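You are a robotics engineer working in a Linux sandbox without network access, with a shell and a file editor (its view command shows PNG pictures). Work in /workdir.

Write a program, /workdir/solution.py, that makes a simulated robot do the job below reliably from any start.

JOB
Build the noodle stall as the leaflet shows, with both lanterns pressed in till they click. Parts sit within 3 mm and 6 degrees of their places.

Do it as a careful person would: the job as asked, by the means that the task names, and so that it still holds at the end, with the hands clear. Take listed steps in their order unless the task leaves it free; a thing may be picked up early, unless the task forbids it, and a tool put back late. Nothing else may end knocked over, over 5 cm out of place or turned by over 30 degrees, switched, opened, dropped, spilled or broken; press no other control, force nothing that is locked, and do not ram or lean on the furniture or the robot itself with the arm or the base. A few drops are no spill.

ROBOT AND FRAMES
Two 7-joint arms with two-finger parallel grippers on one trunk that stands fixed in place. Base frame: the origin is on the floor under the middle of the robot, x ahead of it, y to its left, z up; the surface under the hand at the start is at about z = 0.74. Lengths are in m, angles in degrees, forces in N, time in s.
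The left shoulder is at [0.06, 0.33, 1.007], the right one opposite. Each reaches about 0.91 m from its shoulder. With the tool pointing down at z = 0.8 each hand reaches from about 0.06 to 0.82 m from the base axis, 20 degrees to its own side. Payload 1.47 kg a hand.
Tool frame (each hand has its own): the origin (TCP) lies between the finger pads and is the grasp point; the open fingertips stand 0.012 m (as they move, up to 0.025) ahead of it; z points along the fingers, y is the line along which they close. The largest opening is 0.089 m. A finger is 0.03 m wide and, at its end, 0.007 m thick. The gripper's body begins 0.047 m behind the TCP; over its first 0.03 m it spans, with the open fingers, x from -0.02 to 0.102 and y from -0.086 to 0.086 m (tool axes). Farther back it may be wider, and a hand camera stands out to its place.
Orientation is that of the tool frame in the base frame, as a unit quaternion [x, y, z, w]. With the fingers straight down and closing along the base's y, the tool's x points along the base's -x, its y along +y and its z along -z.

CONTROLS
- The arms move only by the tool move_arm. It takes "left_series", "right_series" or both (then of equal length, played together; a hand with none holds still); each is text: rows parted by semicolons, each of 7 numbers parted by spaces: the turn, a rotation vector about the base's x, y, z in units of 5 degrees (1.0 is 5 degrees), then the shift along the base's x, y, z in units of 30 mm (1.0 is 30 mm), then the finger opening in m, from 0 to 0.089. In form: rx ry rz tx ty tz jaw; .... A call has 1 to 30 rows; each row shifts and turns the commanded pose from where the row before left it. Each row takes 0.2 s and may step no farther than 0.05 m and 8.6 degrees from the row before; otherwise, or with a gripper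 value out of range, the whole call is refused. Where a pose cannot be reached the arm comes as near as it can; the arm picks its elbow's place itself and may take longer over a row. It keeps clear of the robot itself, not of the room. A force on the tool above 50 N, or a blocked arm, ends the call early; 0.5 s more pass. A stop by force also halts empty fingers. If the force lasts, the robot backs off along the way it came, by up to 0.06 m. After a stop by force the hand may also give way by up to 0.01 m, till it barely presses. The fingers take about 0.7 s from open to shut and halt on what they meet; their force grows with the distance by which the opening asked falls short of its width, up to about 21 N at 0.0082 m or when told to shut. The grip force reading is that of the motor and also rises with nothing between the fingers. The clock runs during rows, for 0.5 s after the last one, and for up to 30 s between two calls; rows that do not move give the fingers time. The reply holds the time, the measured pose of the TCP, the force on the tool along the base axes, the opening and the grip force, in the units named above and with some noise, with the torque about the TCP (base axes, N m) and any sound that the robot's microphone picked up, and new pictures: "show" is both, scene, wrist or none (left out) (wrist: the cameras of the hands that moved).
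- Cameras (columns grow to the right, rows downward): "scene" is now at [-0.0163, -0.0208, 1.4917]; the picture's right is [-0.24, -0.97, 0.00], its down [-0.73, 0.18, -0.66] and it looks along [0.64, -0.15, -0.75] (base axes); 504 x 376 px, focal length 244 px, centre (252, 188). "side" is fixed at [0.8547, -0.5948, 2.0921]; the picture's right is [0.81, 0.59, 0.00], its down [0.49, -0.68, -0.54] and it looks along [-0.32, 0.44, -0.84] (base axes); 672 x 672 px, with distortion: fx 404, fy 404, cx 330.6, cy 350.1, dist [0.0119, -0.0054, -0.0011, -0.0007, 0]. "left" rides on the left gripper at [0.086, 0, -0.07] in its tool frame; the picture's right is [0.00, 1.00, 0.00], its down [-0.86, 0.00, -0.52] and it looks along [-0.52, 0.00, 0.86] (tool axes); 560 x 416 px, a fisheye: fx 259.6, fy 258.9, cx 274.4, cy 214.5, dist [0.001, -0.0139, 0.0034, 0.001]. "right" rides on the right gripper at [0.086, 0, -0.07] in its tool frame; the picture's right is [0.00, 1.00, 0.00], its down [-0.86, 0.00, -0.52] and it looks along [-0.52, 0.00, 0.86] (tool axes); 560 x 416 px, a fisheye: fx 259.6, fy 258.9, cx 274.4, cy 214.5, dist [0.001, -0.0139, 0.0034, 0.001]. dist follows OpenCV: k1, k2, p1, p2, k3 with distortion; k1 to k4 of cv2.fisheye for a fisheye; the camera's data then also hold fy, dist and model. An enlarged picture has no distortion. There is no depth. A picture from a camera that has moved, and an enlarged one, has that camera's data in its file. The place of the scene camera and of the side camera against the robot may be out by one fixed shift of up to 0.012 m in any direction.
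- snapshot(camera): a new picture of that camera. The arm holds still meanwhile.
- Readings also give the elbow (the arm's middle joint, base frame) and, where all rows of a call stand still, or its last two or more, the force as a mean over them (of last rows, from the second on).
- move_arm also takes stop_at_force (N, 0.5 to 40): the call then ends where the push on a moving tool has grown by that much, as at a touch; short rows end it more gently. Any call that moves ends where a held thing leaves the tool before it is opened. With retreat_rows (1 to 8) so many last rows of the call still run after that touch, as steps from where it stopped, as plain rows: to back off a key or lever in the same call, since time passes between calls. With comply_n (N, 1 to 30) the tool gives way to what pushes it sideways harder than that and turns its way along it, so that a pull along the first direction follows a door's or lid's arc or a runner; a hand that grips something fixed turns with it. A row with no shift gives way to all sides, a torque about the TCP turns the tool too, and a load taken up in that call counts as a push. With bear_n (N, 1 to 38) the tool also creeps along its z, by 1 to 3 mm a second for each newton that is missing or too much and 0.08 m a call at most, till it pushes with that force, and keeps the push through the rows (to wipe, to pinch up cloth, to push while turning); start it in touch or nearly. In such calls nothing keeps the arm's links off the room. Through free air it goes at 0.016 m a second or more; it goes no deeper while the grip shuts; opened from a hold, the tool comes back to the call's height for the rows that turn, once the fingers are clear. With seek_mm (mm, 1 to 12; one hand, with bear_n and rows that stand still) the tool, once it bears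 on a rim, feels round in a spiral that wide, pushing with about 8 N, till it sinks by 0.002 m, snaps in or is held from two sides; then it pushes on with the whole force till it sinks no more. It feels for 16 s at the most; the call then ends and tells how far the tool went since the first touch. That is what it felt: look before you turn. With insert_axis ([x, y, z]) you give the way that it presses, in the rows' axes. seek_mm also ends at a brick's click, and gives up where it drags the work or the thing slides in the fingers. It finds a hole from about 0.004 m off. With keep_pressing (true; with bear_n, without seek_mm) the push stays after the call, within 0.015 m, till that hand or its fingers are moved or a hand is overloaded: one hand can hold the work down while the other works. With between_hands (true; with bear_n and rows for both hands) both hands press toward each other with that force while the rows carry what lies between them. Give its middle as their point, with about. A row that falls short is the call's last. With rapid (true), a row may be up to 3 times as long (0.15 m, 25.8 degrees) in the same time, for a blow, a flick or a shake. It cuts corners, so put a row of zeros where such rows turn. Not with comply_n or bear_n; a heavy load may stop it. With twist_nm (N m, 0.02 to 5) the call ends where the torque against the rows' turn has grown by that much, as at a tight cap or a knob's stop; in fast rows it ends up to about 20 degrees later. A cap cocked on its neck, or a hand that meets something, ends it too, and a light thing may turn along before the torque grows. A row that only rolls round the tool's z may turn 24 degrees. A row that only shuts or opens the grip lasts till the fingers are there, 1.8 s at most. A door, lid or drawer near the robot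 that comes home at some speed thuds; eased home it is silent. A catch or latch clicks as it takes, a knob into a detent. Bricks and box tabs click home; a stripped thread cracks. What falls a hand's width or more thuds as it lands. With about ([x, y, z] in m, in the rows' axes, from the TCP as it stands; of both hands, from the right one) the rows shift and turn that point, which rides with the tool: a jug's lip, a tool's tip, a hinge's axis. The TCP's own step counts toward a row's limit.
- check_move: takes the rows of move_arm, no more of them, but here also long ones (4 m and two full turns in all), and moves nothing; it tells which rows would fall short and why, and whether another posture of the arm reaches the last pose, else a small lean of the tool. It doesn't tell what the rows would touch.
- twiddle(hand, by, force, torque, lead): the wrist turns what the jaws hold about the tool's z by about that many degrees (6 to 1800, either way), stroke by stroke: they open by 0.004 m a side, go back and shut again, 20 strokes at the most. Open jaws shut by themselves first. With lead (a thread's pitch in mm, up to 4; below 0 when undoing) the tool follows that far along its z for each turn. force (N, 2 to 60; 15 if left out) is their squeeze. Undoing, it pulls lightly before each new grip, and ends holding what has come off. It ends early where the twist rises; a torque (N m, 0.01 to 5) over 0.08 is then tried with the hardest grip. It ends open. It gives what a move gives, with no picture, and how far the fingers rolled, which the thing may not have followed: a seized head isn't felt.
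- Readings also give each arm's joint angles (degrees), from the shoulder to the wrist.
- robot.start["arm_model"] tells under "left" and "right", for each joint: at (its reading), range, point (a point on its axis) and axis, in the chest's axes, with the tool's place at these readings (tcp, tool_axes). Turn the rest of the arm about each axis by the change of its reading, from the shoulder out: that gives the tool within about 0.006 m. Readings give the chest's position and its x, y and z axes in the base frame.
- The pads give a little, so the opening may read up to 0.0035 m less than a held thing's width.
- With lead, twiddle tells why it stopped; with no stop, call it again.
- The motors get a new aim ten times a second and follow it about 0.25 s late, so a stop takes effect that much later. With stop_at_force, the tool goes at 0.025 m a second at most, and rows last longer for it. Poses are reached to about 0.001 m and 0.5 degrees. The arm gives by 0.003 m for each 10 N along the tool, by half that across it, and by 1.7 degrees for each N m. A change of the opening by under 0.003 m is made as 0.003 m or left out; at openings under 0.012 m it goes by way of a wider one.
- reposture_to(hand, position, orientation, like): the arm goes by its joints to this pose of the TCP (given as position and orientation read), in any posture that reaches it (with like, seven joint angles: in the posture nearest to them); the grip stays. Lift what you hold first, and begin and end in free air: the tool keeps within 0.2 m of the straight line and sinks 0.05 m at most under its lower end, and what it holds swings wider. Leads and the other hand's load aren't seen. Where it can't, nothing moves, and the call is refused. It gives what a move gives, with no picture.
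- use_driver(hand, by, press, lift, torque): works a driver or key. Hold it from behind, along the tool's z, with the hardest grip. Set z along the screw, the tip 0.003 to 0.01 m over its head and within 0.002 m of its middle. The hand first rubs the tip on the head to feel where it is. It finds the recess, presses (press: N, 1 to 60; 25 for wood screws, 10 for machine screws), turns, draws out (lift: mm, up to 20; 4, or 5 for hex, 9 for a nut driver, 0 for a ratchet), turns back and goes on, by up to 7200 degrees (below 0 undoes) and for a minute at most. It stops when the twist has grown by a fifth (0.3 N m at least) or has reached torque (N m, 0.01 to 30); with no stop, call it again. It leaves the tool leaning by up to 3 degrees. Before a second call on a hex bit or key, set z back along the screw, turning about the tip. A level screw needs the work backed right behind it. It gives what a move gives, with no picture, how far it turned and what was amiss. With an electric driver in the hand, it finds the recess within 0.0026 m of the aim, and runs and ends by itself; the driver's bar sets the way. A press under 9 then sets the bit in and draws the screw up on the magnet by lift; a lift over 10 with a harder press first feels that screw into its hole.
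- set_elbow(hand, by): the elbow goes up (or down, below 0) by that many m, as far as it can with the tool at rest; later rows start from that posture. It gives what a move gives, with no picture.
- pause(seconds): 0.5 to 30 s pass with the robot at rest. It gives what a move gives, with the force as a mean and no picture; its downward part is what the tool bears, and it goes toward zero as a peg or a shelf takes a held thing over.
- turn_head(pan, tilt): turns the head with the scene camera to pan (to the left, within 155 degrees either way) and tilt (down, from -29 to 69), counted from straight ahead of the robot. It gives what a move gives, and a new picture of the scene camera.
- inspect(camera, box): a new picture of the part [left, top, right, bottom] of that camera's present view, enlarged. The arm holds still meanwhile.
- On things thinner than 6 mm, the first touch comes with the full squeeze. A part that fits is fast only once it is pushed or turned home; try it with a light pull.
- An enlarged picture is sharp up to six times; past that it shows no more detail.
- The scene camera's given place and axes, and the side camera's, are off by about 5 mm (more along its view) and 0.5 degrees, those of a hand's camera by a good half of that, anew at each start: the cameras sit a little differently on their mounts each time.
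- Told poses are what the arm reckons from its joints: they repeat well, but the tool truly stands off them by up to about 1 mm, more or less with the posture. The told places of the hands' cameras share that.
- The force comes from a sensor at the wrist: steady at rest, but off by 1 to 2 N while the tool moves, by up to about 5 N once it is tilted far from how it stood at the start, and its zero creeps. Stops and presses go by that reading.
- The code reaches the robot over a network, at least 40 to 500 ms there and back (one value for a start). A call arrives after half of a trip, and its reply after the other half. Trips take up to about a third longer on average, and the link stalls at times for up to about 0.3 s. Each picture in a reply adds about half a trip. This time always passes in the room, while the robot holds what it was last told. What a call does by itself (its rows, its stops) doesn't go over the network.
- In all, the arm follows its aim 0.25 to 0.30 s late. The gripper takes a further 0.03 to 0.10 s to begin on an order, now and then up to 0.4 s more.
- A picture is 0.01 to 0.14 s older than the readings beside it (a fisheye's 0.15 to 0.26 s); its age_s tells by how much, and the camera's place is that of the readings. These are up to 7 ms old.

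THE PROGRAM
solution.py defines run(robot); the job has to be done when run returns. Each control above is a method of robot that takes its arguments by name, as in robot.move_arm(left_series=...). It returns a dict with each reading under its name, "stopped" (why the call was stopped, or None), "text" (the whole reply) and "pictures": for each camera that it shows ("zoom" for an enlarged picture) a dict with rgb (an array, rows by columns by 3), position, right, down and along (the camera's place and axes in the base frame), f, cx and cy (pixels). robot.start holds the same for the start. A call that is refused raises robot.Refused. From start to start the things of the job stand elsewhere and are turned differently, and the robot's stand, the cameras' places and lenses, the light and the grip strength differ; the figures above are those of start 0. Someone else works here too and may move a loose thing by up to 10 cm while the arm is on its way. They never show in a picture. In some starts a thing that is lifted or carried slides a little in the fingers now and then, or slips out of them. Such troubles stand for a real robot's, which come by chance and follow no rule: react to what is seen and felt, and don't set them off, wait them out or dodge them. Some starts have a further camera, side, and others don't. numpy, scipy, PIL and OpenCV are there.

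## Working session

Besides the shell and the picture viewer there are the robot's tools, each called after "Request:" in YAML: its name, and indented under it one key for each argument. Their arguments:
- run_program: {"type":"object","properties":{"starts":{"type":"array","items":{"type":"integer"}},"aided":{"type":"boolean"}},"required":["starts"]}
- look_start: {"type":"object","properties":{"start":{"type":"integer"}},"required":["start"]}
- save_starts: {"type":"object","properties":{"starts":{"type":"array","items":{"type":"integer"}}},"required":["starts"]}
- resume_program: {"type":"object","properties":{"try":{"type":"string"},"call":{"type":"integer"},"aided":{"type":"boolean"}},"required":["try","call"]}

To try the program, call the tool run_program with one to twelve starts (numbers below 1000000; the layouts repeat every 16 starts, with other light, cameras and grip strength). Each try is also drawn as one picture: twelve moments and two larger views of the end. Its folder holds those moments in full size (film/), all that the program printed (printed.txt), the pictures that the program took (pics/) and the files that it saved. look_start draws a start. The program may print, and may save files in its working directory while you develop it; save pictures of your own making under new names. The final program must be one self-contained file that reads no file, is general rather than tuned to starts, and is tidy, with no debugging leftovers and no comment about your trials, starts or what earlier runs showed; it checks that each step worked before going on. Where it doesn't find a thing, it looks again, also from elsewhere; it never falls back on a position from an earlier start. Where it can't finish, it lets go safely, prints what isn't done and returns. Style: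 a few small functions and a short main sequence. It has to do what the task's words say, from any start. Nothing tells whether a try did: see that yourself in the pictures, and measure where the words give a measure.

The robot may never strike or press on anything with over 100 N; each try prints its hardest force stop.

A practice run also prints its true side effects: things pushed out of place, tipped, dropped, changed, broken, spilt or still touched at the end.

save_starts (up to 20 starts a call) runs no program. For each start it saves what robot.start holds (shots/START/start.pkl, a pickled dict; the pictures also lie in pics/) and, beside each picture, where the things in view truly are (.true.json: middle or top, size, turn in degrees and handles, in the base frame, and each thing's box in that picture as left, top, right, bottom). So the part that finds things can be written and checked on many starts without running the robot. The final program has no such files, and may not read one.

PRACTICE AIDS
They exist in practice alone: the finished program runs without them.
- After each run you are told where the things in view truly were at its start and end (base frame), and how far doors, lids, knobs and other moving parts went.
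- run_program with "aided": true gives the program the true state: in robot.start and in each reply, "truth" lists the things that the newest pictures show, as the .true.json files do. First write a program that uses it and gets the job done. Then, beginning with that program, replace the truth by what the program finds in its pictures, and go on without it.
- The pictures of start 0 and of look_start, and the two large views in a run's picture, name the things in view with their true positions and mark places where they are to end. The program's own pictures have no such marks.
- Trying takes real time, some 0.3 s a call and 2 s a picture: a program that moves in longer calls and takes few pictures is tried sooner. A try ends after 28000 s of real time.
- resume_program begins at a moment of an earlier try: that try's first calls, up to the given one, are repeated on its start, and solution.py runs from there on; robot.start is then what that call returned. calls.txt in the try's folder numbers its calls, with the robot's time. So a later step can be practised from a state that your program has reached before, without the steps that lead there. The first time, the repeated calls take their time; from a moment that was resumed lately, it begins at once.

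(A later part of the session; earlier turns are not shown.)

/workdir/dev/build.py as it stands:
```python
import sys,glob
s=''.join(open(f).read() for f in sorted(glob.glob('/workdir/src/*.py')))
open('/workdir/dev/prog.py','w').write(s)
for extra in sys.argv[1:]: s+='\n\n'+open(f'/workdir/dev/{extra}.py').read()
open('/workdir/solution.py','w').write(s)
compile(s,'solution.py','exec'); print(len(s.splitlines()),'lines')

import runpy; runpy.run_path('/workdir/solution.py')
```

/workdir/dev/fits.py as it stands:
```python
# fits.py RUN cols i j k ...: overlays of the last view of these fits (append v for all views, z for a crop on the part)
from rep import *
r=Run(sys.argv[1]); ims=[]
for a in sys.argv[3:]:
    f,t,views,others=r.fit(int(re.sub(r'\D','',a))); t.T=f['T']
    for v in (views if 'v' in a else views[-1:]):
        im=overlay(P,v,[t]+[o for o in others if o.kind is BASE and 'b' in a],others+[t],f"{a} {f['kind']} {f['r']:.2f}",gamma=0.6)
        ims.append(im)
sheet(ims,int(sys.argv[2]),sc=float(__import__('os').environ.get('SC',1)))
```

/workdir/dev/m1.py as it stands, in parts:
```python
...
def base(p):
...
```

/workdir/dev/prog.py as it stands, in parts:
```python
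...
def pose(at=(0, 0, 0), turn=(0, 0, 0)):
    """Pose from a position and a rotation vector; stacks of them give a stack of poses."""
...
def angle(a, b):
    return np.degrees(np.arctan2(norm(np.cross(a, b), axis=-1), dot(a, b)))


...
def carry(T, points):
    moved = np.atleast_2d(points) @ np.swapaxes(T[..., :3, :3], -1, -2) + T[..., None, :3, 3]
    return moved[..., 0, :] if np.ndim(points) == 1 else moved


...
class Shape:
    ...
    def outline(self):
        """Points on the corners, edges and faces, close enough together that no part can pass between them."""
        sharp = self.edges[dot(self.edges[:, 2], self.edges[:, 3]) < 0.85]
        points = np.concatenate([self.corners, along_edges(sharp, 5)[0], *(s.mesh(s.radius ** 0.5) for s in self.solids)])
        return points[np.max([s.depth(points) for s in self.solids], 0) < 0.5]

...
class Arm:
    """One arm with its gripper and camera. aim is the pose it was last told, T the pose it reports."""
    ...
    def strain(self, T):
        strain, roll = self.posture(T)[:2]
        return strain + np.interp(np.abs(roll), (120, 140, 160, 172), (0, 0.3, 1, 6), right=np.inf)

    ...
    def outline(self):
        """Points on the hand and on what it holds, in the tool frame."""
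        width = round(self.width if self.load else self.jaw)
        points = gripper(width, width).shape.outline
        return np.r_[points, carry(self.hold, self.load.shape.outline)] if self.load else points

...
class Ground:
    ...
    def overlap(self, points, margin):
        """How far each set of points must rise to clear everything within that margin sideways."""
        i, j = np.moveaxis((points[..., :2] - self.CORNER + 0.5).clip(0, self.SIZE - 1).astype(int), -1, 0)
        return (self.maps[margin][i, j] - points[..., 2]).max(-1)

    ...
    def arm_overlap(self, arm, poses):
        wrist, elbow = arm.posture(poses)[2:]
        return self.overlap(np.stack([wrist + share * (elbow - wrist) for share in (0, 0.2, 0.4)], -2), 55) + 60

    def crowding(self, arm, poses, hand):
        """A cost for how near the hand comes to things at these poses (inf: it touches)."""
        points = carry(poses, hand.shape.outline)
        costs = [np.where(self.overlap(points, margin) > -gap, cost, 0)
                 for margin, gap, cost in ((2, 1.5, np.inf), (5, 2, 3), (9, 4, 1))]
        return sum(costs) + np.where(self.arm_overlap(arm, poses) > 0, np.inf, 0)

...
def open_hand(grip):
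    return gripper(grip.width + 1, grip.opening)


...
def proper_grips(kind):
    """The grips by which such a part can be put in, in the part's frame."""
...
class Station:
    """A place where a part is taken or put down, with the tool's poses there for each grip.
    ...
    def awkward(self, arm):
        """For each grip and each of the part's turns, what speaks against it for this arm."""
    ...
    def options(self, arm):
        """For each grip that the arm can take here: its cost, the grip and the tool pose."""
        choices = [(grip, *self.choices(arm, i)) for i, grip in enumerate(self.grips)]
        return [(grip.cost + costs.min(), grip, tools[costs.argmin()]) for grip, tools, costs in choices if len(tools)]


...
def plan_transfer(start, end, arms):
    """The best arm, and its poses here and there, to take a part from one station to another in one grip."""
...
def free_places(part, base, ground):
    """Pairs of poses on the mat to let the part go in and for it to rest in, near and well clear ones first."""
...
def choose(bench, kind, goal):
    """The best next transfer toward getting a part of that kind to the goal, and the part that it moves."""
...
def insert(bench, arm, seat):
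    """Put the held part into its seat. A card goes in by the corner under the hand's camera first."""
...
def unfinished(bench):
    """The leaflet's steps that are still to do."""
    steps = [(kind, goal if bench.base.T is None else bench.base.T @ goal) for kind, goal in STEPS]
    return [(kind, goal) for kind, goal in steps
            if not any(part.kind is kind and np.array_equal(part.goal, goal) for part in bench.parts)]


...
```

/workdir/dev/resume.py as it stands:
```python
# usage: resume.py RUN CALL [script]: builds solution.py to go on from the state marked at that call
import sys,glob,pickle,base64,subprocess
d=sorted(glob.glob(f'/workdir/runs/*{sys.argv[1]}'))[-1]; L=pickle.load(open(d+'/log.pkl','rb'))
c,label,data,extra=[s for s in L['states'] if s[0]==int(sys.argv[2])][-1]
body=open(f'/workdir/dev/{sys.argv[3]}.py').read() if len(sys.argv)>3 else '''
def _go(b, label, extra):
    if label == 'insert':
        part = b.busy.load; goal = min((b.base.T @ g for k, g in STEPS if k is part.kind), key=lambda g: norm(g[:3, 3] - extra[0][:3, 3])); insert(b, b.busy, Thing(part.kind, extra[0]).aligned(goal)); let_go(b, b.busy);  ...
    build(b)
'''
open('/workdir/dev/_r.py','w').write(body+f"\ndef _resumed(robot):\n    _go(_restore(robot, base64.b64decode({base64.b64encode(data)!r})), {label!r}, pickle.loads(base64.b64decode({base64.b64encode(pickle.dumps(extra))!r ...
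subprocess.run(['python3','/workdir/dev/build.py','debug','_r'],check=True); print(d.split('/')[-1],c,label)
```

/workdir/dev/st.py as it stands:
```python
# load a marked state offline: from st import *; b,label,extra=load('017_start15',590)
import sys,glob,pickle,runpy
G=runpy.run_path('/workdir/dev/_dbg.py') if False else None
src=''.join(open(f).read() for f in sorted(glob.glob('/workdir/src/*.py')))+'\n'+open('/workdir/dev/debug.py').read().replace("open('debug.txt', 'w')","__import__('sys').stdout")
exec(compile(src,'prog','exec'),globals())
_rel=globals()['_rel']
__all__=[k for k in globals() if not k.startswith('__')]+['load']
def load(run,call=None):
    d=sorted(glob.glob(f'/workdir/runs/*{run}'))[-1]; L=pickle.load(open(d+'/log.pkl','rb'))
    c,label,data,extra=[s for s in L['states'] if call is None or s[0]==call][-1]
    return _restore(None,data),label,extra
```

```bash
cd /workdir/dev; cat ps.py | head -50; cat rep.py | head -60
```

```text
# ps.py RUN...: the planner's choices through a whole build, from the state after the survey
import st; from st import *
import time,os
G=choose.__globals__; G['_say']=lambda *a:None
if os.environ.get('NOSKEW'):
    old=G['makeshift_grips']
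    @lru_cache(None)
    def mg(kind): return [g for g in old(kind) if not kind.round or abs(g.pose[2,1])<0.05]
    G['makeshift_grips']=mg
for run in sys.argv[1:]:
    d=sorted(glob.glob(f'/workdir/runs/*{run}'))[-1]; L=pickle.load(open(d+'/log.pkl','rb')); c=[s[0] for s in L['states'] if s[1]=='step'][0]
    b,_,_=load(run,c); out=[]; t=time.time()
    if any(p.T is None for p in b.parts): print(run,'missing parts'); continue
    for kind,goal in unfinished(b):
        for i in range(4):
            try: m,part=choose(b,kind,goal)
            except DeadEnd: out.append(f'{kind.name} DEAD'); break
            if m.final:
                if m.cost>12: out.append(f'{kind.name} {m.cost:.0f}')
                part.T=part.goal=goal; break
            skew=m.grip and part.kind.round and abs(m.grip.pose[2,1])>0.05
            out.append(f"[{part.kind.name} {'drag' if not m.grip else 'relay' if m.relay else 'aside'}{' SKEW' if skew else ''} {m.cost:.0f}]")
            T=m.there@inv(m.here)@part.T
            if m.grip:
                rest=min(part.kind.stages,key=lambda s:angle(s[0][2,:3],T[2,:3]))
                T=raised(T,-3)@inv(rest[0])@rest[1]
            part.T=T
    print(run,f'{time.time()-t:.0f}s',*out,flush=True)
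import sys,glob,pickle,time,re; sys.path.insert(0,'/workdir/dev')
import prog as P; from prog import *; from show import *
from PIL import Image
np.set_printoptions(precision=2,suppress=True,linewidth=200)
PL=[(465,-152),(365,-52),(415,-2),(315,-52),(415,-152),(265,-202),(365,-152),(415,-102),(415,-102),(365,-102),(265,-202),(365,-202),(365,-152),(415,-152),(315,-102),(415,-52)]
KINDS={k.name:k for k in vars(P).values() if isinstance(k,Kind)}; KINDS['base']=BASE; KINDS['hand']=gripper(10,10)
class R: pass
class Run:
    def __init__(s,name):
        s.dir=sorted(glob.glob(f'/workdir/runs/*{name}'))[-1]; s.log=pickle.load(open(s.dir+'/log.pkl','rb')); s.start=int(s.dir.split('start')[-1])
        s.files=sorted(glob.glob(s.dir+'/pics/*zoom.png'),key=lambda f:int(re.findall(r'(\d+)_zoom',f)[0])); s.v={v['picture']['n']:v for v in s.log['views']}; s.files=s.files[len(s.files)-len(s.v):]
        s.true=pose((*(np.array(PL[s.start%16])+(210.2,-4.7)),767))
    def view(s,n,corr=None):
        v=s.v[n]; p=dict(v['picture'],rgb=np.array(Image.open(s.files[n]).convert('RGB')))
        w=v['width'][0] if v['width'] else 60
        return View(p,v['camera'] if 'camera' in v else camera_pose(p)@v['correction'],[Thing(gripper(w,w),v['tool'])] if v['tool'] is not None else [])
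    def things(s,L): return [Thing(KINDS[n],T) for n,T in L]
    def fit(s,i):
        f=s.log['fits'][i]; views=[s.view(n) for n in f['views']]
        for v,c in zip(views,f['cams']): v.T=c
        return f,Thing(KINDS[f['kind']],f['T0']),views,s.things(f['others'])
```

```bash
cd /workdir/dev; cat st.py; python3 build.py debug; cat > t50.py <<'EOF'
import st; from st import *
import time
G=choose.__globals__; G['_say']=lambda *a:None
b,_,_=load('032_start48',459)
kind,goal=unfinished(b)[0]
part=[p for p in b.parts if p.kind is kind and p.goal is None][0]
ground=b.ground(part)
end=Station(kind,goal,proper_grips(kind),ground)
for arm in b.arms:
    rows={}
    for cost,grip,T in end.options(arm):
        a=round(angle(grip.pose[:3,2],-Z)); cam=carry(grip.pose,100*X)[2]>grip.pose[2,3]
        if cost<rows.get((a,cam),(99,))[0]: rows[a,cam]=(round(cost,1),round(grip.cost,1),round(float(arm.strain(T)),1),float(ground.crowding(arm,T,open_hand(grip))))
    print(arm.side,sorted(rows.items()))
res=[]
for T,rest in free_places(part,b.base.T,ground)[:150]:
    m=plan_transfer(Station(kind,rest,end.grips,ground),end,b.arms)
    L=inv(b.base.T)@rest; ax=L[:3,2]
    if m.arm: res.append((round(m.cost,1),m.arm.side,carry(L,kind.hub).round(),round(np.degrees(np.arctan2(ax[1],ax[0]))),round(angle(m.here[:3,2],-Z)),round(angle(m.there[:3,2],-Z))))
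for r in res[:30]: print(r)
EOF
python3 t50.py
```

```text
# load a marked state offline: from st import *; b,label,extra=load('017_start15',590)
import sys,glob,pickle,runpy
G=runpy.run_path('/workdir/dev/_dbg.py') if False else None
src=''.join(open(f).read() for f in sorted(glob.glob('/workdir/src/*.py')))+'\n'+open('/workdir/dev/debug.py').read().replace("open('debug.txt', 'w')","__import__('sys').stdout")
exec(compile(src,'prog','exec'),globals())
_rel=globals()['_rel']
__all__=[k for k in globals() if not k.startswith('__')]+['load']
def load(run,call=None):
    d=sorted(glob.glob(f'/workdir/runs/*{run}'))[-1]; L=pickle.load(open(d+'/log.pkl','rb'))
    c,label,data,extra=[s for s in L['states'] if call is None or s[0]==call][-1]
    return _restore(None,data),label,extra
1904 lines
right [((0, np.False_), (np.float64(0.0), 0.0, 0.0, 0.0)), ((10, np.False_), (np.float64(0.3), 0.0, 0.0, 0.0)), ((10, np.True_), (np.float64(0.3), np.float64(0.0), 0.0, 0.0)), ((20, np.False_), (np.float64(0.7), 0.0, 0.0, 0.0)), ((20, np.True_), (np.float64(1.2), np.float64(0.5), 0.0, 0.0)), ((30, np.False_), (np.float64(1.2), 0.0, 0.0, 0.0)), ((30, np.True_), (np.float64(2.2), np.float64(1.0), 0.0, 0.0)), ((40, np.False_), (np.float64(1.8), 0.0, 0.0, 0.0)), ((40, np.True_), (np.float64(3.3), np.float64(1.5), 0.0, 0.0)), ((50, np.False_), (np.float64(2.5), 0.0, 0.0, 0.0)), ((50, np.True_), (np.float64(4.5), np.float64(2.0), 0.0, 0.0)), ((60, np.False_), (np.float64(3.3), 0.0, 0.0, 0.0)), ((60, np.True_), (np.float64(5.0), np.float64(1.5), 0.2, 0.0))]
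left [((30, np.False_), (np.float64(4.8), 0.8, 1.1, 0.0)), ((30, np.True_), (np.float64(4.3), np.float64(1.0), 1.1, 0.0)), ((40, np.False_), (np.float64(3.5), 0.0, 1.0, 0.0)), ((40, np.True_), (np.float64(4.9), np.float64(1.5), 1.0, 0.0)), ((50, np.False_), (np.float64(4.1), 0.0, 0.7, 0.0)), ((50, np.True_), (np.float64(6.1), np.float64(2.0), 0.7, 0.0)), ((60, np.False_), (np.float64(4.1), 0.0, 0.4, 0.0)), ((60, np.True_), (np.float64(5.5), np.float64(1.5), 0.4, 0.0))]
(np.float64(12.9), 'left', array([-120.,  150.,  -12.]), 68, 40, 50)
(np.float64(14.9), 'left', array([-90., 180., -12.]), 38, 40, 50)
(np.float64(12.9), 'right', array([-180.,  180.,  -12.]), -172, 60, 30)
(np.float64(13.0), 'right', array([-150.,  180.,  -12.]), -172, 60, 30)
(np.float64(13.3), 'right', array([-150.,  150.,  -12.]), -172, 60, 30)
(np.float64(13.2), 'right', array([-120.,  180.,  -12.]), -172, 60, 30)
(np.float64(13.9), 'right', array([-60., 180., -12.]), -172, 60, 30)
(np.float64(13.5), 'right', array([-90., 180., -12.]), -172, 60, 30)
(np.float64(13.3), 'left', array([-150.,  120.,  -12.]), -142, 40, 50)
(np.float64(14.5), 'right', array([-30., 180., -12.]), -172, 60, 30)
(np.float64(13.5), 'right', array([-120.,  150.,  -12.]), -172, 60, 30)
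(np.float64(13.4), 'left', array([-120.,  210.,  -12.]), 38, 40, 50)
(np.float64(13.9), 'right', array([-90., 150., -12.]), -172, 60, 30)
(np.float64(11.8), 'right', array([-150., -120.,  -12.]), -82, 40, 50)
(np.float64(14.3), 'right', array([-60., 150., -12.]), -172, 60, 30)
(np.float64(11.8), 'right', array([-150.,   60.,  -12.]), 98, 40, 50)
(np.float64(11.0), 'right', array([-90., 210., -12.]), 158, 40, 50)
(np.float64(11.8), 'right', array([-150.,   30.,  -12.]), 98, 40, 50)
(np.float64(11.8), 'right', array([-150.,   90.,  -12.]), 98, 40, 50)
(np.float64(13.3), 'right', array([-150.,  120.,  -12.]), -112, 50, 40)
(np.float64(12.0), 'right', array([-180.,  180.,  -12.]), 98, 40, 50)
(np.float64(11.8), 'right', array([-150.,  120.,  -12.]), 98, 40, 50)
(np.float64(11.7), 'right', array([-150.,  -60.,  -12.]), -82, 40, 50)
(np.float64(11.7), 'right', array([-150.,  -60.,  -12.]), 98, 40, 50)
(np.float64(12.9), 'right', array([-150.,   90.,  -12.]), -112, 50, 40)
(np.float64(13.5), 'right', array([-180., -390.,  -12.]), -172, 50, 40)
(np.float64(13.2), 'left', array([-120.,  120.,  -12.]), -142, 40, 50)
(np.float64(13.4), 'right', array([-150., -390.,  -12.]), -172, 60, 30)
(np.float64(11.2), 'right', array([-180.,  180.,  -12.]), 158, 40, 50)
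(np.float64(11.2), 'right', array([-150.,  180.,  -12.]), 158, 40, 50)
```

```bash
cd /workdir/dev; cat > t51.py <<'EOF'
import st; from st import *
import time
G=choose.__globals__; G['_say']=lambda *a:None
b,_,_=load('032_start48',175)
kind,goal=unfinished(b)[0]
part=[p for p in b.parts if p.kind is kind and p.goal is None][0]
print(_rel(part.T), part.T[:3,2])
ground=b.ground(part)
start=Station(kind,part.T,proper_grips(kind),ground)
for arm in b.arms:
    aw=start.awkward(arm); print(arm.side,np.isfinite(aw).sum(),aw.size)
    best=[]
    for g,t in np.argwhere(np.isfinite(aw)):
        T=start.tools[g,t]; pts=carry(T,open_hand(start.grips[g]).shape.outline)
        o=ground.overlap(pts[:,None],2); k=o.argmax()
        best.append((round(float(o.max()),1),round(float(ground.arm_overlap(arm,T)),1),round(float(aw[g,t]),1),round(angle(T[:3,2],-Z)),carry(inv(b.base.T),pts[k]).round(),open_hand(start.grips[g]).shape.outline[k].round()))
    for r in sorted(best,key=lambda r:max(r[0]+1.5,r[1]))[:8]: print(r)
for p in b.parts:
    if p.goal is None: print(p.kind.name,_rel(p.T))
EOF
python3 t51.py
```

```text
[ 101.5 -187.2  -25.7] tilt 1.3 yaw 11.7 [0.02 0.   1.  ]
right 1628 15552
(19.9, -98.3, 1.3, 9, array([  58., -226.,   98.]), array([-35.,  42., -72.]))
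(19.9, -98.3, 1.3, 9, array([  58., -226.,   98.]), array([-35.,  42., -72.]))
(21.3, -183.1, 1.3, 9, array([  60., -226.,   95.]), array([-33.,  42., -67.]))
(21.3, -183.1, 1.3, 9, array([  60., -226.,   95.]), array([-33.,  42., -67.]))
(22.8, -95.4, 1.3, 9, array([  58., -226.,   95.]), array([-35.,  42., -72.]))
(22.8, -95.4, 1.3, 9, array([  58., -226.,   95.]), array([-35.,  42., -72.]))
(25.6, -100.7, 1.4, 9, array([  59., -164.,   92.]), array([-32., -32., -64.]))
(25.6, -100.7, 1.4, 9, array([  59., -164.,   92.]), array([-32., -32., -64.]))
left 0 15552
roof [ 22.5 310.  -17.2] tilt 0.1 yaw 95.3
gable beam [-226.8 -206.3  -17.3] tilt 0.7 yaw -25.7
gable beam [ -78.9 -206.8  -17.6] tilt 0.2 yaw -29.5
lantern [ 108.4 -452.1  -22.3] tilt 82.4 yaw -141.2
lantern [-123.7 -259.5  -14.7] tilt 81.3 yaw -41.9
stool [ 101.5 -187.2  -25.7] tilt 1.3 yaw 11.7
pot [-257.6   21.   -26.6] tilt 0.8 yaw 12.9
counter plank [-210.    5.   -8.] tilt 0.0 yaw -0.0
curtain [-163. -270.  -18.] tilt 0.0 yaw -0.0
menu wall [-115.  300.  -18.] tilt 0.0 yaw -0.0
sign [-211.  300.  -18.] tilt 0.0 yaw -0.0
window wall [-163.  250.  -18.] tilt 0.0 yaw -0.0
window wall [-163.  350.  -18.] tilt 0.0 yaw -0.0
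post [  55. -165.  -18.] tilt 0.0 yaw -0.0
post [  55. -225.  -18.] tilt 0.0 yaw -0.0
post [  55. -285.  -18.] tilt 0.0 yaw -0.0
post [  55. -345.  -18.] tilt 0.0 yaw -0.0
```

View /workdir/runs/032_start48/film.png

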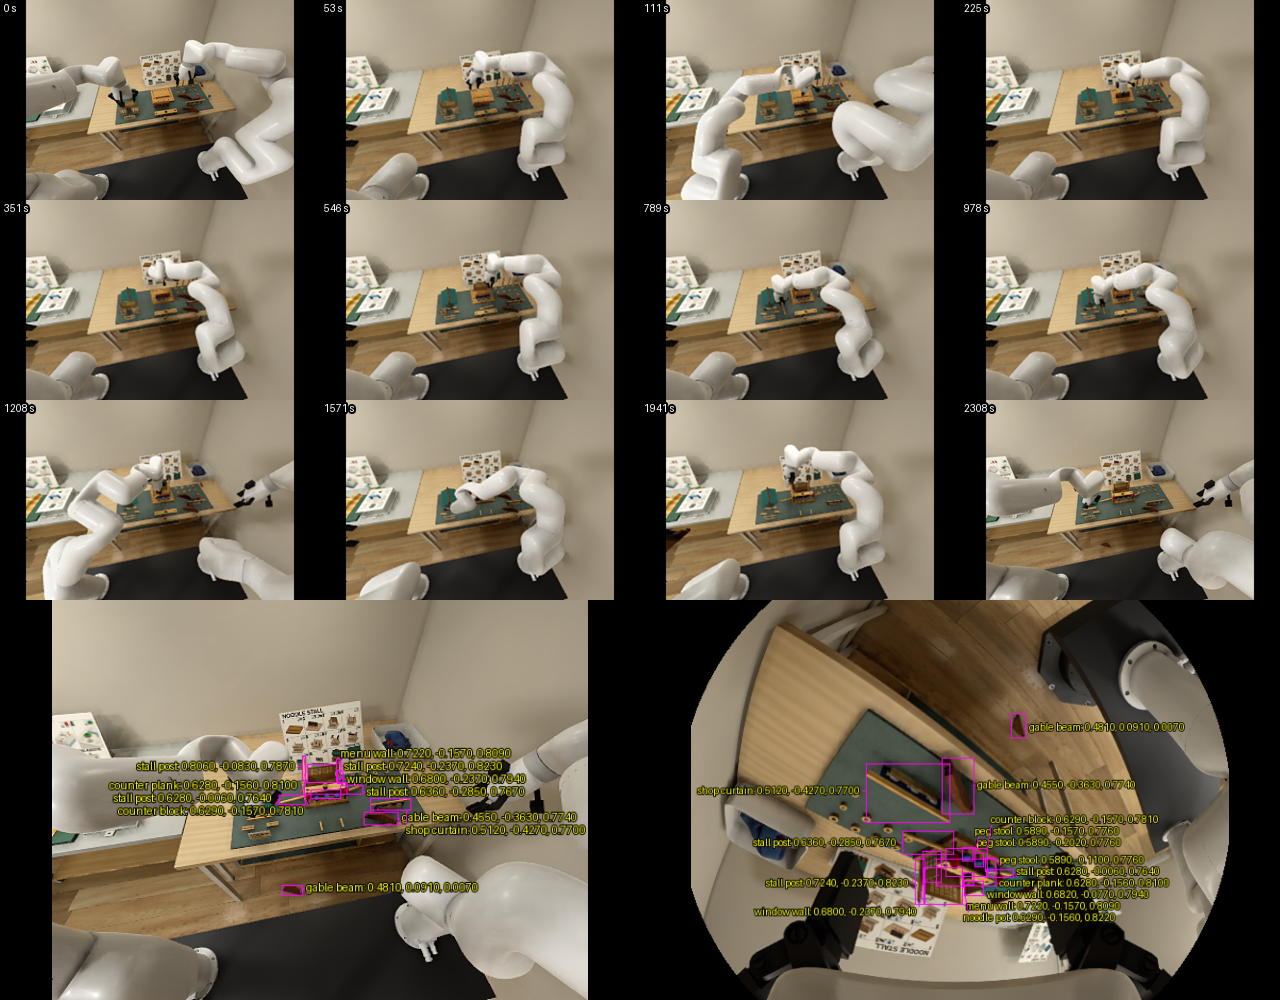

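```bash
cd /workdir/runs/032_start50; awk '/STEP lantern/{p=1} p' debug.txt | head -70 | cut -c1-190; sed -n '636,648p' calls.txt
```

```text
[1077|579] STEP lantern [-87.  86. -12.] tilt 0.0 yaw -0.0
[1100|585]   fit#322 lantern [228] 0.71 moved [-1.   0.8  2. ] [-1.2 -0.8  1.2]
[1100|585]   fit#324 lantern [228] 0.72 moved [-0.7  0.5  2.3] [ 0.6 -2.7  1.5]
[1108|589]     shut right 22.1 [ -46.1 -385.4   19.5] tilt 21.6 yaw -44.6 roll 18 f [-1.  -1.   0.7]
[1118|592]       off by [ 0.46 -0.44  2.52] [74.3, 38.9, -18.4, 93.3, -55.9, 64.1, 122.7]
[1118|592]       joints right [ 74.  39. -18.  93. -56.  64. 123.]
[1118|594]     corrected right [-0.65 -1.23 -2.  ] [-0.02  0.1  -0.15]
[1118|595]     corrected left [-0.01 -1.4   1.62] [-0.01 -0.02  0.07]
[1118|596]   fit#328 base [232] 0.12 moved [-0.   0.1 -0. ] [ 0. -0.  0.]
[1118|596]   fit#329 lantern [229, 230, 231] 0.53 moved [-0.4  0.1 -0.2] [1.  0.5 0.7]
[1118|596]   fit#330 lantern [229, 230, 231] 0.52 moved [ 0.   0.1 -0.3] [0.6 0.4 0.6]
[1118|596]   fit#331 lantern [230, 231] 0.52 moved [-0.5  0.   0. ] [1.  0.4 0.1]
[1118|596]   fit#332 lantern [229, 230, 231] 0.52 moved [ 0.1  0.1 -0.6] [0.6 0.5 0.9]
[1118|596]   fit#333 lantern [230, 231] 0.54 moved [-0.4  0.1  0.1] [1.  0.3 0.3]
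[1118|596]   fit#334 lantern [229, 230, 231] 0.52 moved [ 0.1  0.1 -0.6] [0.6 0.6 0.6]
[1118|596]   sight foot [-1.26  0.53 60.75] rot [1.65 1.03 0.03] | seat 
[1126|598]     lower 34.4 F6: went 35.0 hit False f [-0.9 -1.1  0.2] [-87.7  87.1  15.1] tilt 0.3 yaw -22.5
[1126|602]   fit#337 base [236] 0.14 moved [-0.  0. -0.] [ 0. -0. -0.]
[1126|602]   fit#338 lantern [233, 234, 235] 0.50 moved [ 0.3 -0.6  0.2] [-0.2 -0.   0.5]
[1126|602]   fit#339 lantern [233, 234, 235] 0.57 moved [ 0.1 -0.1  0.1] [-0.6 -0.6  0.7]
[1126|602]   fit#340 lantern [234, 235] 0.49 moved [ 0.9 -1.2 -3. ] [-0.1  0.4  0.3]
[1126|602]   fit#341 lantern [233, 234, 235] 0.56 moved [-0. -0.  0.] [-0.   0.   0.4]
[1126|602]   fit#342 lantern [234, 235] 0.44 moved [ 0.  -0.3  1. ] [-0.  -0.2  0.2]
[1126|602]   fit#343 lantern [233, 234, 235] 0.51 moved [ 0.1 -0.3 -0.5] [-0.2  0.1  0.5]
[1126|602]   sight foot [ 0.6  -0.27 27.1 ] rot [-0.59 -0.41 -0.04] | seat 
[1138|607]     lower 21.0 F6: went 6.2 hit True f [-0.1 -1.2  0.8] [-86.3  87.   -1.2] tilt 0.3 yaw -22.2
[1143|610]       relax from f [-0.7 -1.3  6.6] went [-1.2 -1.   0.1] [-0.08  0.29  0.03]
[1143|610]     press (7,) went [-1.2 -0.4  0. ] f [-1.  -1.4  1.2] [-87.6  86.2  -1.2] tilt 0.1 yaw -22.2
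[1148|611]     ! it sank and bears again, or is held from two sides; the commanded pose is now the measured one | the right tool went since the first touch: [0.0003, -0.0017, -0.0108]
[1148|611]     seek (3, 6) went [  0.57  -1.29 -11.  ] f [-0.8 -0.7  0.8] [-85.4  85.2 -11.8] tilt 1.3 yaw -21.8
[1150|612]     !  | heard: snap
[1156|616]       relax from f [-2.2 -1.1 23.6] went [-0.1 -0.3  0.3] [0.03 0.75 0.31]
[1156|616]     press (25,) went [-0.11  0.4  -2.7 ] f [1.8 0.  1. ] [-83.6  84.3 -13.6] tilt 3.2 yaw -22.3
[1162|624]   fit#346 base [240] 0.18 moved [-0.1 -0.  -0.1] [ 0. -0.  0.]
[1162|624]   fit#347 lantern [237, 238, 239] 0.59 moved [0.4 0.1 0.6] [-0.5  1.3 -0.4]
[1162|624]   DONE lantern foot [ 2.33 -2.15 -1.05] rot [-1.42 -1.71  0.06]
[1162|624] STEP lantern [-87. -86. -12.] tilt 0.0 yaw -0.0
[1162|624]   plan lantern [  50.1 -329.4  -12.1] tilt 84.3 yaw -139.6 cost 20.2 final False 7s
[1179|626]       off by [-1.94  0.2  -1.63] [15.3, 40.2, -13.4, 84.3, -4.4, 66.1, 18.4]
[1179|627]   fit#348 lantern [241] 0.81 moved [-1.4 -0.9  0.2] [ 0.4  1.8 -0.8]
[1191|633]     shut right 8.4 [  23.1 -318.6   11.7] tilt 16.8 yaw -14.2 roll 19 f [-1.1 -0.4  1.9]
[1200|636]       off by [1.35 1.81 1.17] [45.5, 31.7, -0.3, 101.5, 11.4, 48.5, 74.7]
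[1200|636]       joints right [ 46.  32.  -0. 102.  11.  48.  75.]
[1204|638]     lower 17.4 F6: went 17.3 hit False f [-0.6 -0.7  0.4] [-160.2   84.2   -8.8] tilt 81.0 yaw 103.7
[1207|639]     lower 12.0 F4: went 6.6 hit True f [-0.4 -0.4  0.7] [-160.2   84.1  -15.4] tilt 81.0 yaw 103.7
[1218|645]     !  | heard: thud, thud
[1218|646]   find#11 lantern 242 False
[1225|649]   find#12 lantern 243 False
[1231|652]   find#13 lantern 244 False
[1237|654]       off by [ 1.3  -1.32 -0.28] [46.7, 31.5, 5.8, 86.1, 17.3, 44.0, 70.5]
[1237|655]   find#14 lantern 245 False
[1243|658]   find#15 lantern 246 False
[1249|661]   find#16 lantern 247 False
[1263|666]   find#17 lantern 248 False
[1273|668]       off by [-0.71 -0.95 -2.01] [18.3, 44.6, 30.8, 72.0, -33.8, 46.2, 116.1]
[1273|669]   find#18 lantern 249 False
[1294|675]   find#19 lantern 250 False
[1305|677]       off by [-1.36 -0.05 -2.06] [-10.0, 31.2, -8.7, 78.9, 17.1, 68.8, 111.0]
[1305|678]   find#20 lantern 251 False
[1321|682]   find#21 lantern 252 False
[1336|686]   find#22 lantern 253 False
[1350|690]   find#23 lantern 254 False
[1364|694]   find#24 lantern 255 False
[1376|698]   find#25 lantern 256 False
[1390|702]   find#26 lantern 257 False
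[1396|704]       off by [-1.31  1.95 -0.17] [-21.3, -34.2, -4.7, 138.4, 17.9, 73.9, 91.6]
[1402|707]   find#27 lantern 258 False
[1418|712]   find#28 lantern 259 False
[1429|715]   find#29 lantern 260 False
[1444|718]       off by [1.32 1.44 0.64] [13.1, -55.1, -47.3, 134.9, -17.5, 84.6, 103.8]
636 1200.4 s move_arm
637 1201.7 s move_arm
638 1203.6 s move_arm
639 1206.7 s move_arm
640 1208.0 s move_arm
641 1210.3 s move_arm
642 1212.1 s move_arm
643 1213.6 s move_arm
644 1214.7 s check_move
645 1218.4 s move_arm
646 1218.8 s inspect
647 1220.5 s check_move
648 1224.6 s move_arm
```

```bash
cd /workdir; cat > solution.py <<'EOF'
def run(robot):
    def shot(): robot.snapshot(camera="right")
    shot()
    r=robot.move_arm(right_series="0 0 0 0 0 0 0.0184"); print(r["right_gripper_width"], r["text"][-60:]); shot()
    r=robot.move_arm(right_series=";".join(["0 0 0 0 0 0.111 0.0184"]*6+["0 0 0 0 0 0 0.0184"])); shot()
    r=robot.move_arm(right_series=";".join(["0 0 0 0 0 0.5 0.0184"]*2+["0 0 0 0 0 0 0.0184"])); shot()
    r=robot.move_arm(right_series="0 0 0 0 0 0 0.06"); shot()
    for i in range(3):
        r=robot.pause(seconds=1); print(r["text"][-40:]); shot()
EOF
```

```text
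(no output)
```

Request:
resume_program:
  try: "032_start50"
  call: 639

```text
start 50: the program ran to its end; ended at 1224 s after 15 calls; force stops 0; side effects: stall lantern0 is still touched; picture: runs/034_start50/film.png
truly, at the start (base frame, m): stall post middle [0.68, -0.172, 0.817], turned -90.0 degrees; stall post middle [0.68, -0.232, 0.817], turned -90.0 degrees; stall post middle [0.68, -0.292, 0.817], turned -90.0 degrees; stall post middle [0.68, -0.352, 0.817], turned -90.0 degrees; peg stool middle [0.736, -0.25, 0.749], turned 74.0 degrees; peg stool middle [0.807, -0.282, 0.761], turned -1.0 degrees; peg stool middle [0.652, -0.402, 0.77], turned 108.0 degrees; menu wall middle [0.51, 0.293, 0.803], turned -90.0 degrees; window wall middle [0.462, 0.343, 0.788], turned -90.0 degrees; window wall middle [0.462, 0.243, 0.788], turned -90.0 degrees; counter block middle [0.52, 0.123, 0.775], turned -175.0 degrees; counter plank middle [0.415, -0.002, 0.762], turned -90.0 degrees; noodle pot middle [0.422, -0.208, 0.764], turned 81.0 degrees; gable beam middle [0.565, -0.232, 0.774], turned 0.0 degrees; gable beam middle [0.515, -0.194, 0.774], turned 16.0 degrees; shop curtain middle [0.462, -0.277, 0.77], turned -90.0 degrees
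truly, at the end (base frame, m): stall post middle [0.577, -0.087, 0.823], turned -73.0 degrees; stall post middle [0.673, -0.087, 0.823], turned -75.0 degrees; stall post middle [0.577, 0.073, 0.823], turned -57.0 degrees; stall post middle [0.673, 0.073, 0.823], turned -74.0 degrees; peg stool middle [0.538, -0.053, 0.776], turned 132.0 degrees; peg stool middle [0.538, 0.039, 0.776], turned -20.0 degrees; peg stool middle [0.538, -0.007, 0.776], turned 103.0 degrees; menu wall middle [0.675, -0.006, 0.809], turned -90.0 degrees; window wall middle [0.63, 0.073, 0.794], turned -180.0 degrees; window wall middle [0.63, -0.087, 0.794], turned -180.0 degrees; counter block middle [0.578, -0.007, 0.781], turned 90.0 degrees; counter plank middle [0.577, -0.006, 0.81], turned -90.0 degrees; noodle pot middle [0.578, -0.007, 0.822], turned 103.0 degrees; gable beam middle [0.565, -0.232, 0.774], turned 0.0 degrees; gable beam middle [0.515, -0.194, 0.774], turned 16.0 degrees; shop curtain middle [0.462, -0.277, 0.77], turned -90.0 degrees
0.0185 0.0, 1.0, 0.0], [0.0, 0.0, 1.0]]
head pan, tilt: [0.1, 48.4]
, 0.0, 1.0]]
head pan, tilt: [0.1, 48.4]
, 0.0, 1.0]]
head pan, tilt: [0.1, 48.4]
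, 0.0, 1.0]]
head pan, tilt: [0.1, 48.4]
```

```bash
cd /workdir/runs/034_start50; ls pics | tail -12; python3 - <<'EOF'
from PIL import Image; import glob
fs=sorted(glob.glob('pics/*right.png'))[-8:]
W=Image.new('RGB',(4*420,2*312))
for i,f in enumerate(fs): W.paste(Image.open(f).resize((420,312)),(i%4*420,i//4*312))
W.save('/workdir/v.png')
EOF
```

```text
700_right.json
700_right.png
702_right.json
702_right.png
704_right.json
704_right.png
706_right.json
706_right.png
708_right.json
708_right.png
710_right.json
710_right.png
```

View /workdir/v.png

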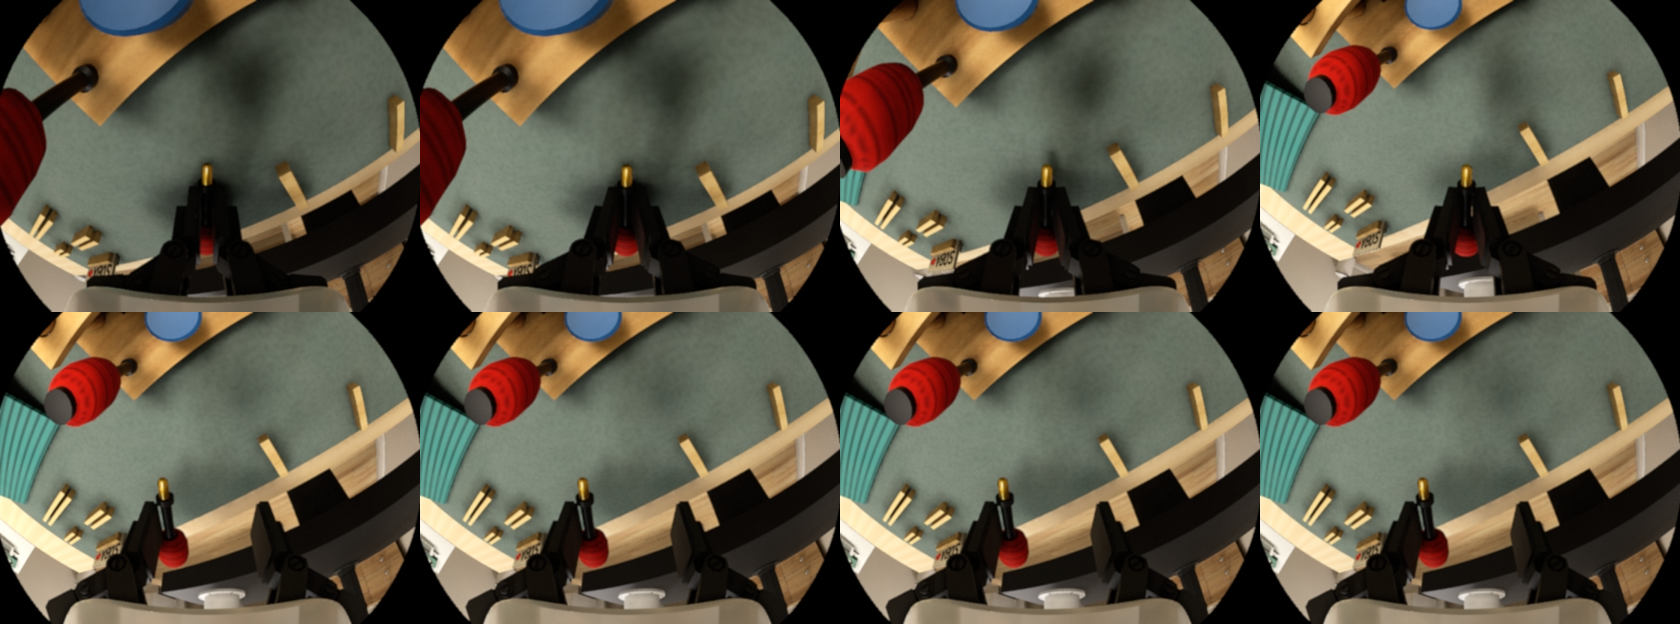

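```bash
cd /workdir; cat > solution.py <<'EOF'
def run(robot):
    def g(w,n=1):
        r=robot.move_arm(right_series=";".join([f"0 0 0 0 0 0 {w/1000}"]*n)); return f"{r['right_gripper_width']*1000:.1f}/{r['right_gripper_force']}"
    def p(s):
        r=robot.pause(seconds=s); return f"{r['right_gripper_width']*1000:.1f}/{r['right_gripper_force']}"
    for w in (26,24.5,24,23.5,23,22.5,23.5,22,23,21,23,22,19,22,21,0,22,21):
        print(w,g(w),p(1),p(8)); g(32)
EOF
```

```text
(no output)
```

Request:
resume_program:
  try: "032_start50"
  call: 588

```text
start 50: the program ran to its end; ended at 1349 s after 72 calls; force stops 0; side effects: none; picture: runs/035_start50/film.png
truly, at the start (base frame, m): stall post middle [0.68, -0.172, 0.817], turned -90.0 degrees; stall post middle [0.68, -0.232, 0.817], turned -90.0 degrees; stall post middle [0.68, -0.292, 0.817], turned -90.0 degrees; stall post middle [0.68, -0.352, 0.817], turned -90.0 degrees; peg stool middle [0.736, -0.25, 0.749], turned 74.0 degrees; peg stool middle [0.807, -0.282, 0.761], turned -1.0 degrees; peg stool middle [0.652, -0.402, 0.77], turned 108.0 degrees; menu wall middle [0.51, 0.293, 0.803], turned -90.0 degrees; window wall middle [0.462, 0.343, 0.788], turned -90.0 degrees; window wall middle [0.462, 0.243, 0.788], turned -90.0 degrees; counter block middle [0.52, 0.123, 0.775], turned -175.0 degrees; counter plank middle [0.415, -0.002, 0.762], turned -90.0 degrees; noodle pot middle [0.422, -0.208, 0.764], turned 81.0 degrees; gable beam middle [0.565, -0.232, 0.774], turned 0.0 degrees; gable beam middle [0.515, -0.194, 0.774], turned 16.0 degrees; shop curtain middle [0.462, -0.277, 0.77], turned -90.0 degrees
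truly, at the end (base frame, m): stall post middle [0.577, -0.087, 0.823], turned -73.0 degrees; stall post middle [0.673, -0.087, 0.823], turned -75.0 degrees; stall post middle [0.577, 0.073, 0.823], turned -57.0 degrees; stall post middle [0.673, 0.073, 0.823], turned -74.0 degrees; peg stool middle [0.538, -0.053, 0.776], turned 132.0 degrees; peg stool middle [0.538, 0.039, 0.776], turned -20.0 degrees; peg stool middle [0.538, -0.007, 0.776], turned 103.0 degrees; menu wall middle [0.675, -0.006, 0.809], turned -90.0 degrees; window wall middle [0.63, 0.073, 0.794], turned -180.0 degrees; window wall middle [0.63, -0.087, 0.794], turned -180.0 degrees; counter block middle [0.578, -0.007, 0.781], turned 90.0 degrees; counter plank middle [0.577, -0.006, 0.81], turned -90.0 degrees; noodle pot middle [0.578, -0.007, 0.822], turned 103.0 degrees; gable beam middle [0.565, -0.232, 0.774], turned 0.0 degrees; gable beam middle [0.515, -0.194, 0.774], turned 16.0 degrees; shop curtain middle [0.462, -0.277, 0.77], turned -90.0 degrees
26 26.3/0.1 26.3/0.1 26.3/0.0
24.5 24.4/0.0 24.4/0.1 24.4/0.0
24 24.4/0.0 24.4/0.1 24.4/0.2
23.5 23.2/0.0 23.2/0.1 23.2/0.0
23 23.2/0.0 23.2/0.1 23.2/0.1
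22.5 23.2/2.0 23.2/2.6 23.2/1.0
23.5 23.2/0.8 23.2/1.1 23.2/0.4
22 23.2/2.3 23.2/2.9 23.2/3.4
23 23.2/0.8 23.2/1.0 23.2/1.0
21 22.7/4.2 22.7/4.2 22.7/4.4
23 23.2/0.9 23.2/0.5 23.2/0.1
22 23.2/2.3 23.2/2.6 23.2/1.8
19 22.7/10.7 22.7/11.3 22.7/10.3
22 23.2/2.9 23.2/3.5 23.2/3.5
21 23.2/5.3 23.2/5.0 23.2/5.1
0 22.1/28.5 22.1/27.8 22.1/27.8
22 22.4/1.5 22.4/1.7 22.4/1.0
21 22.4/3.8 22.4/3.3 22.4/2.8
```

```bash
cd /workdir/dev; cat > x3.py <<'EOF'
def _go(b, label, extra):
    arm = b.busy; part = arm.load; seat = extra[0]
    arm.grip(18); print('grip', arm.width, arm.reply['right_gripper_force'])
    old = Arm.press
    def press(s, f):
        if f < 20: return old(s, f)
        for f in (9, 11, 13, 15, 17, 19, 22, 25):
            z = s.T[2, 3]; r = old(s, f); print(f, r, f"{s.T[2,3]-z:.2f}", s.width, s.reply['right_gripper_force'])
            if r: break
        for f in (18, 22): z = s.T[2, 3]; old(s, f); print('after', f, f"{s.T[2,3]-z:.2f}", s.width, s.reply['right_gripper_force'])
        return r
    Arm.press = press
    insert(b, arm, seat)
EOF
python3 resume.py 032_start50 590 x3
```

```text
1922 lines
032_start50 590 insert
```

Request:
resume_program:
  try: "032_start50"
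  call: 590

```text
start 50: the program ran to its end; ended at 1202 s after 45 calls; force stops 0; side effects: stall floor is still touched; picture: runs/036_start50/film.png
truly, at the start (base frame, m): stall post middle [0.68, -0.172, 0.817], turned -90.0 degrees; stall post middle [0.68, -0.232, 0.817], turned -90.0 degrees; stall post middle [0.68, -0.292, 0.817], turned -90.0 degrees; stall post middle [0.68, -0.352, 0.817], turned -90.0 degrees; peg stool middle [0.736, -0.25, 0.749], turned 74.0 degrees; peg stool middle [0.807, -0.282, 0.761], turned -1.0 degrees; peg stool middle [0.652, -0.402, 0.77], turned 108.0 degrees; menu wall middle [0.51, 0.293, 0.803], turned -90.0 degrees; window wall middle [0.462, 0.343, 0.788], turned -90.0 degrees; window wall middle [0.462, 0.243, 0.788], turned -90.0 degrees; counter block middle [0.52, 0.123, 0.775], turned -175.0 degrees; counter plank middle [0.415, -0.002, 0.762], turned -90.0 degrees; noodle pot middle [0.422, -0.208, 0.764], turned 81.0 degrees; gable beam middle [0.565, -0.232, 0.774], turned 0.0 degrees; gable beam middle [0.515, -0.194, 0.774], turned 16.0 degrees; shop curtain middle [0.462, -0.277, 0.77], turned -90.0 degrees
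truly, at the end (base frame, m): stall post middle [0.577, -0.087, 0.823], turned -73.0 degrees; stall post middle [0.673, -0.087, 0.823], turned -75.0 degrees; stall post middle [0.577, 0.073, 0.823], turned -57.0 degrees; stall post middle [0.673, 0.073, 0.823], turned -74.0 degrees; peg stool middle [0.538, -0.053, 0.776], turned 132.0 degrees; peg stool middle [0.538, 0.039, 0.776], turned -20.0 degrees; peg stool middle [0.538, -0.007, 0.776], turned 103.0 degrees; menu wall middle [0.675, -0.006, 0.809], turned -90.0 degrees; window wall middle [0.63, 0.073, 0.794], turned -180.0 degrees; window wall middle [0.63, -0.087, 0.794], turned -180.0 degrees; counter block middle [0.577, -0.007, 0.781], turned 90.0 degrees; counter plank middle [0.577, -0.007, 0.81], turned -90.0 degrees; noodle pot middle [0.577, -0.007, 0.822], turned 103.0 degrees; gable beam middle [0.565, -0.232, 0.774], turned 0.0 degrees; gable beam middle [0.515, -0.194, 0.774], turned 16.0 degrees; shop curtain middle [0.462, -0.277, 0.77], turned -90.0 degrees
grip 22.1 12.3
9 False -0.20 22.4 13.6
11 False -0.70 22.4 13.6
13 False -0.40 22.4 12.7
15 True -2.50 22.4 13.1
after 18 -2.40 22.700000000000003 13.5
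after 22 -20.00 16.8 0.1
```

```bash
cd /workdir/dev; python3 fits.py 032_start50 3 343v 348 324 347
```

```text
(no output)
```

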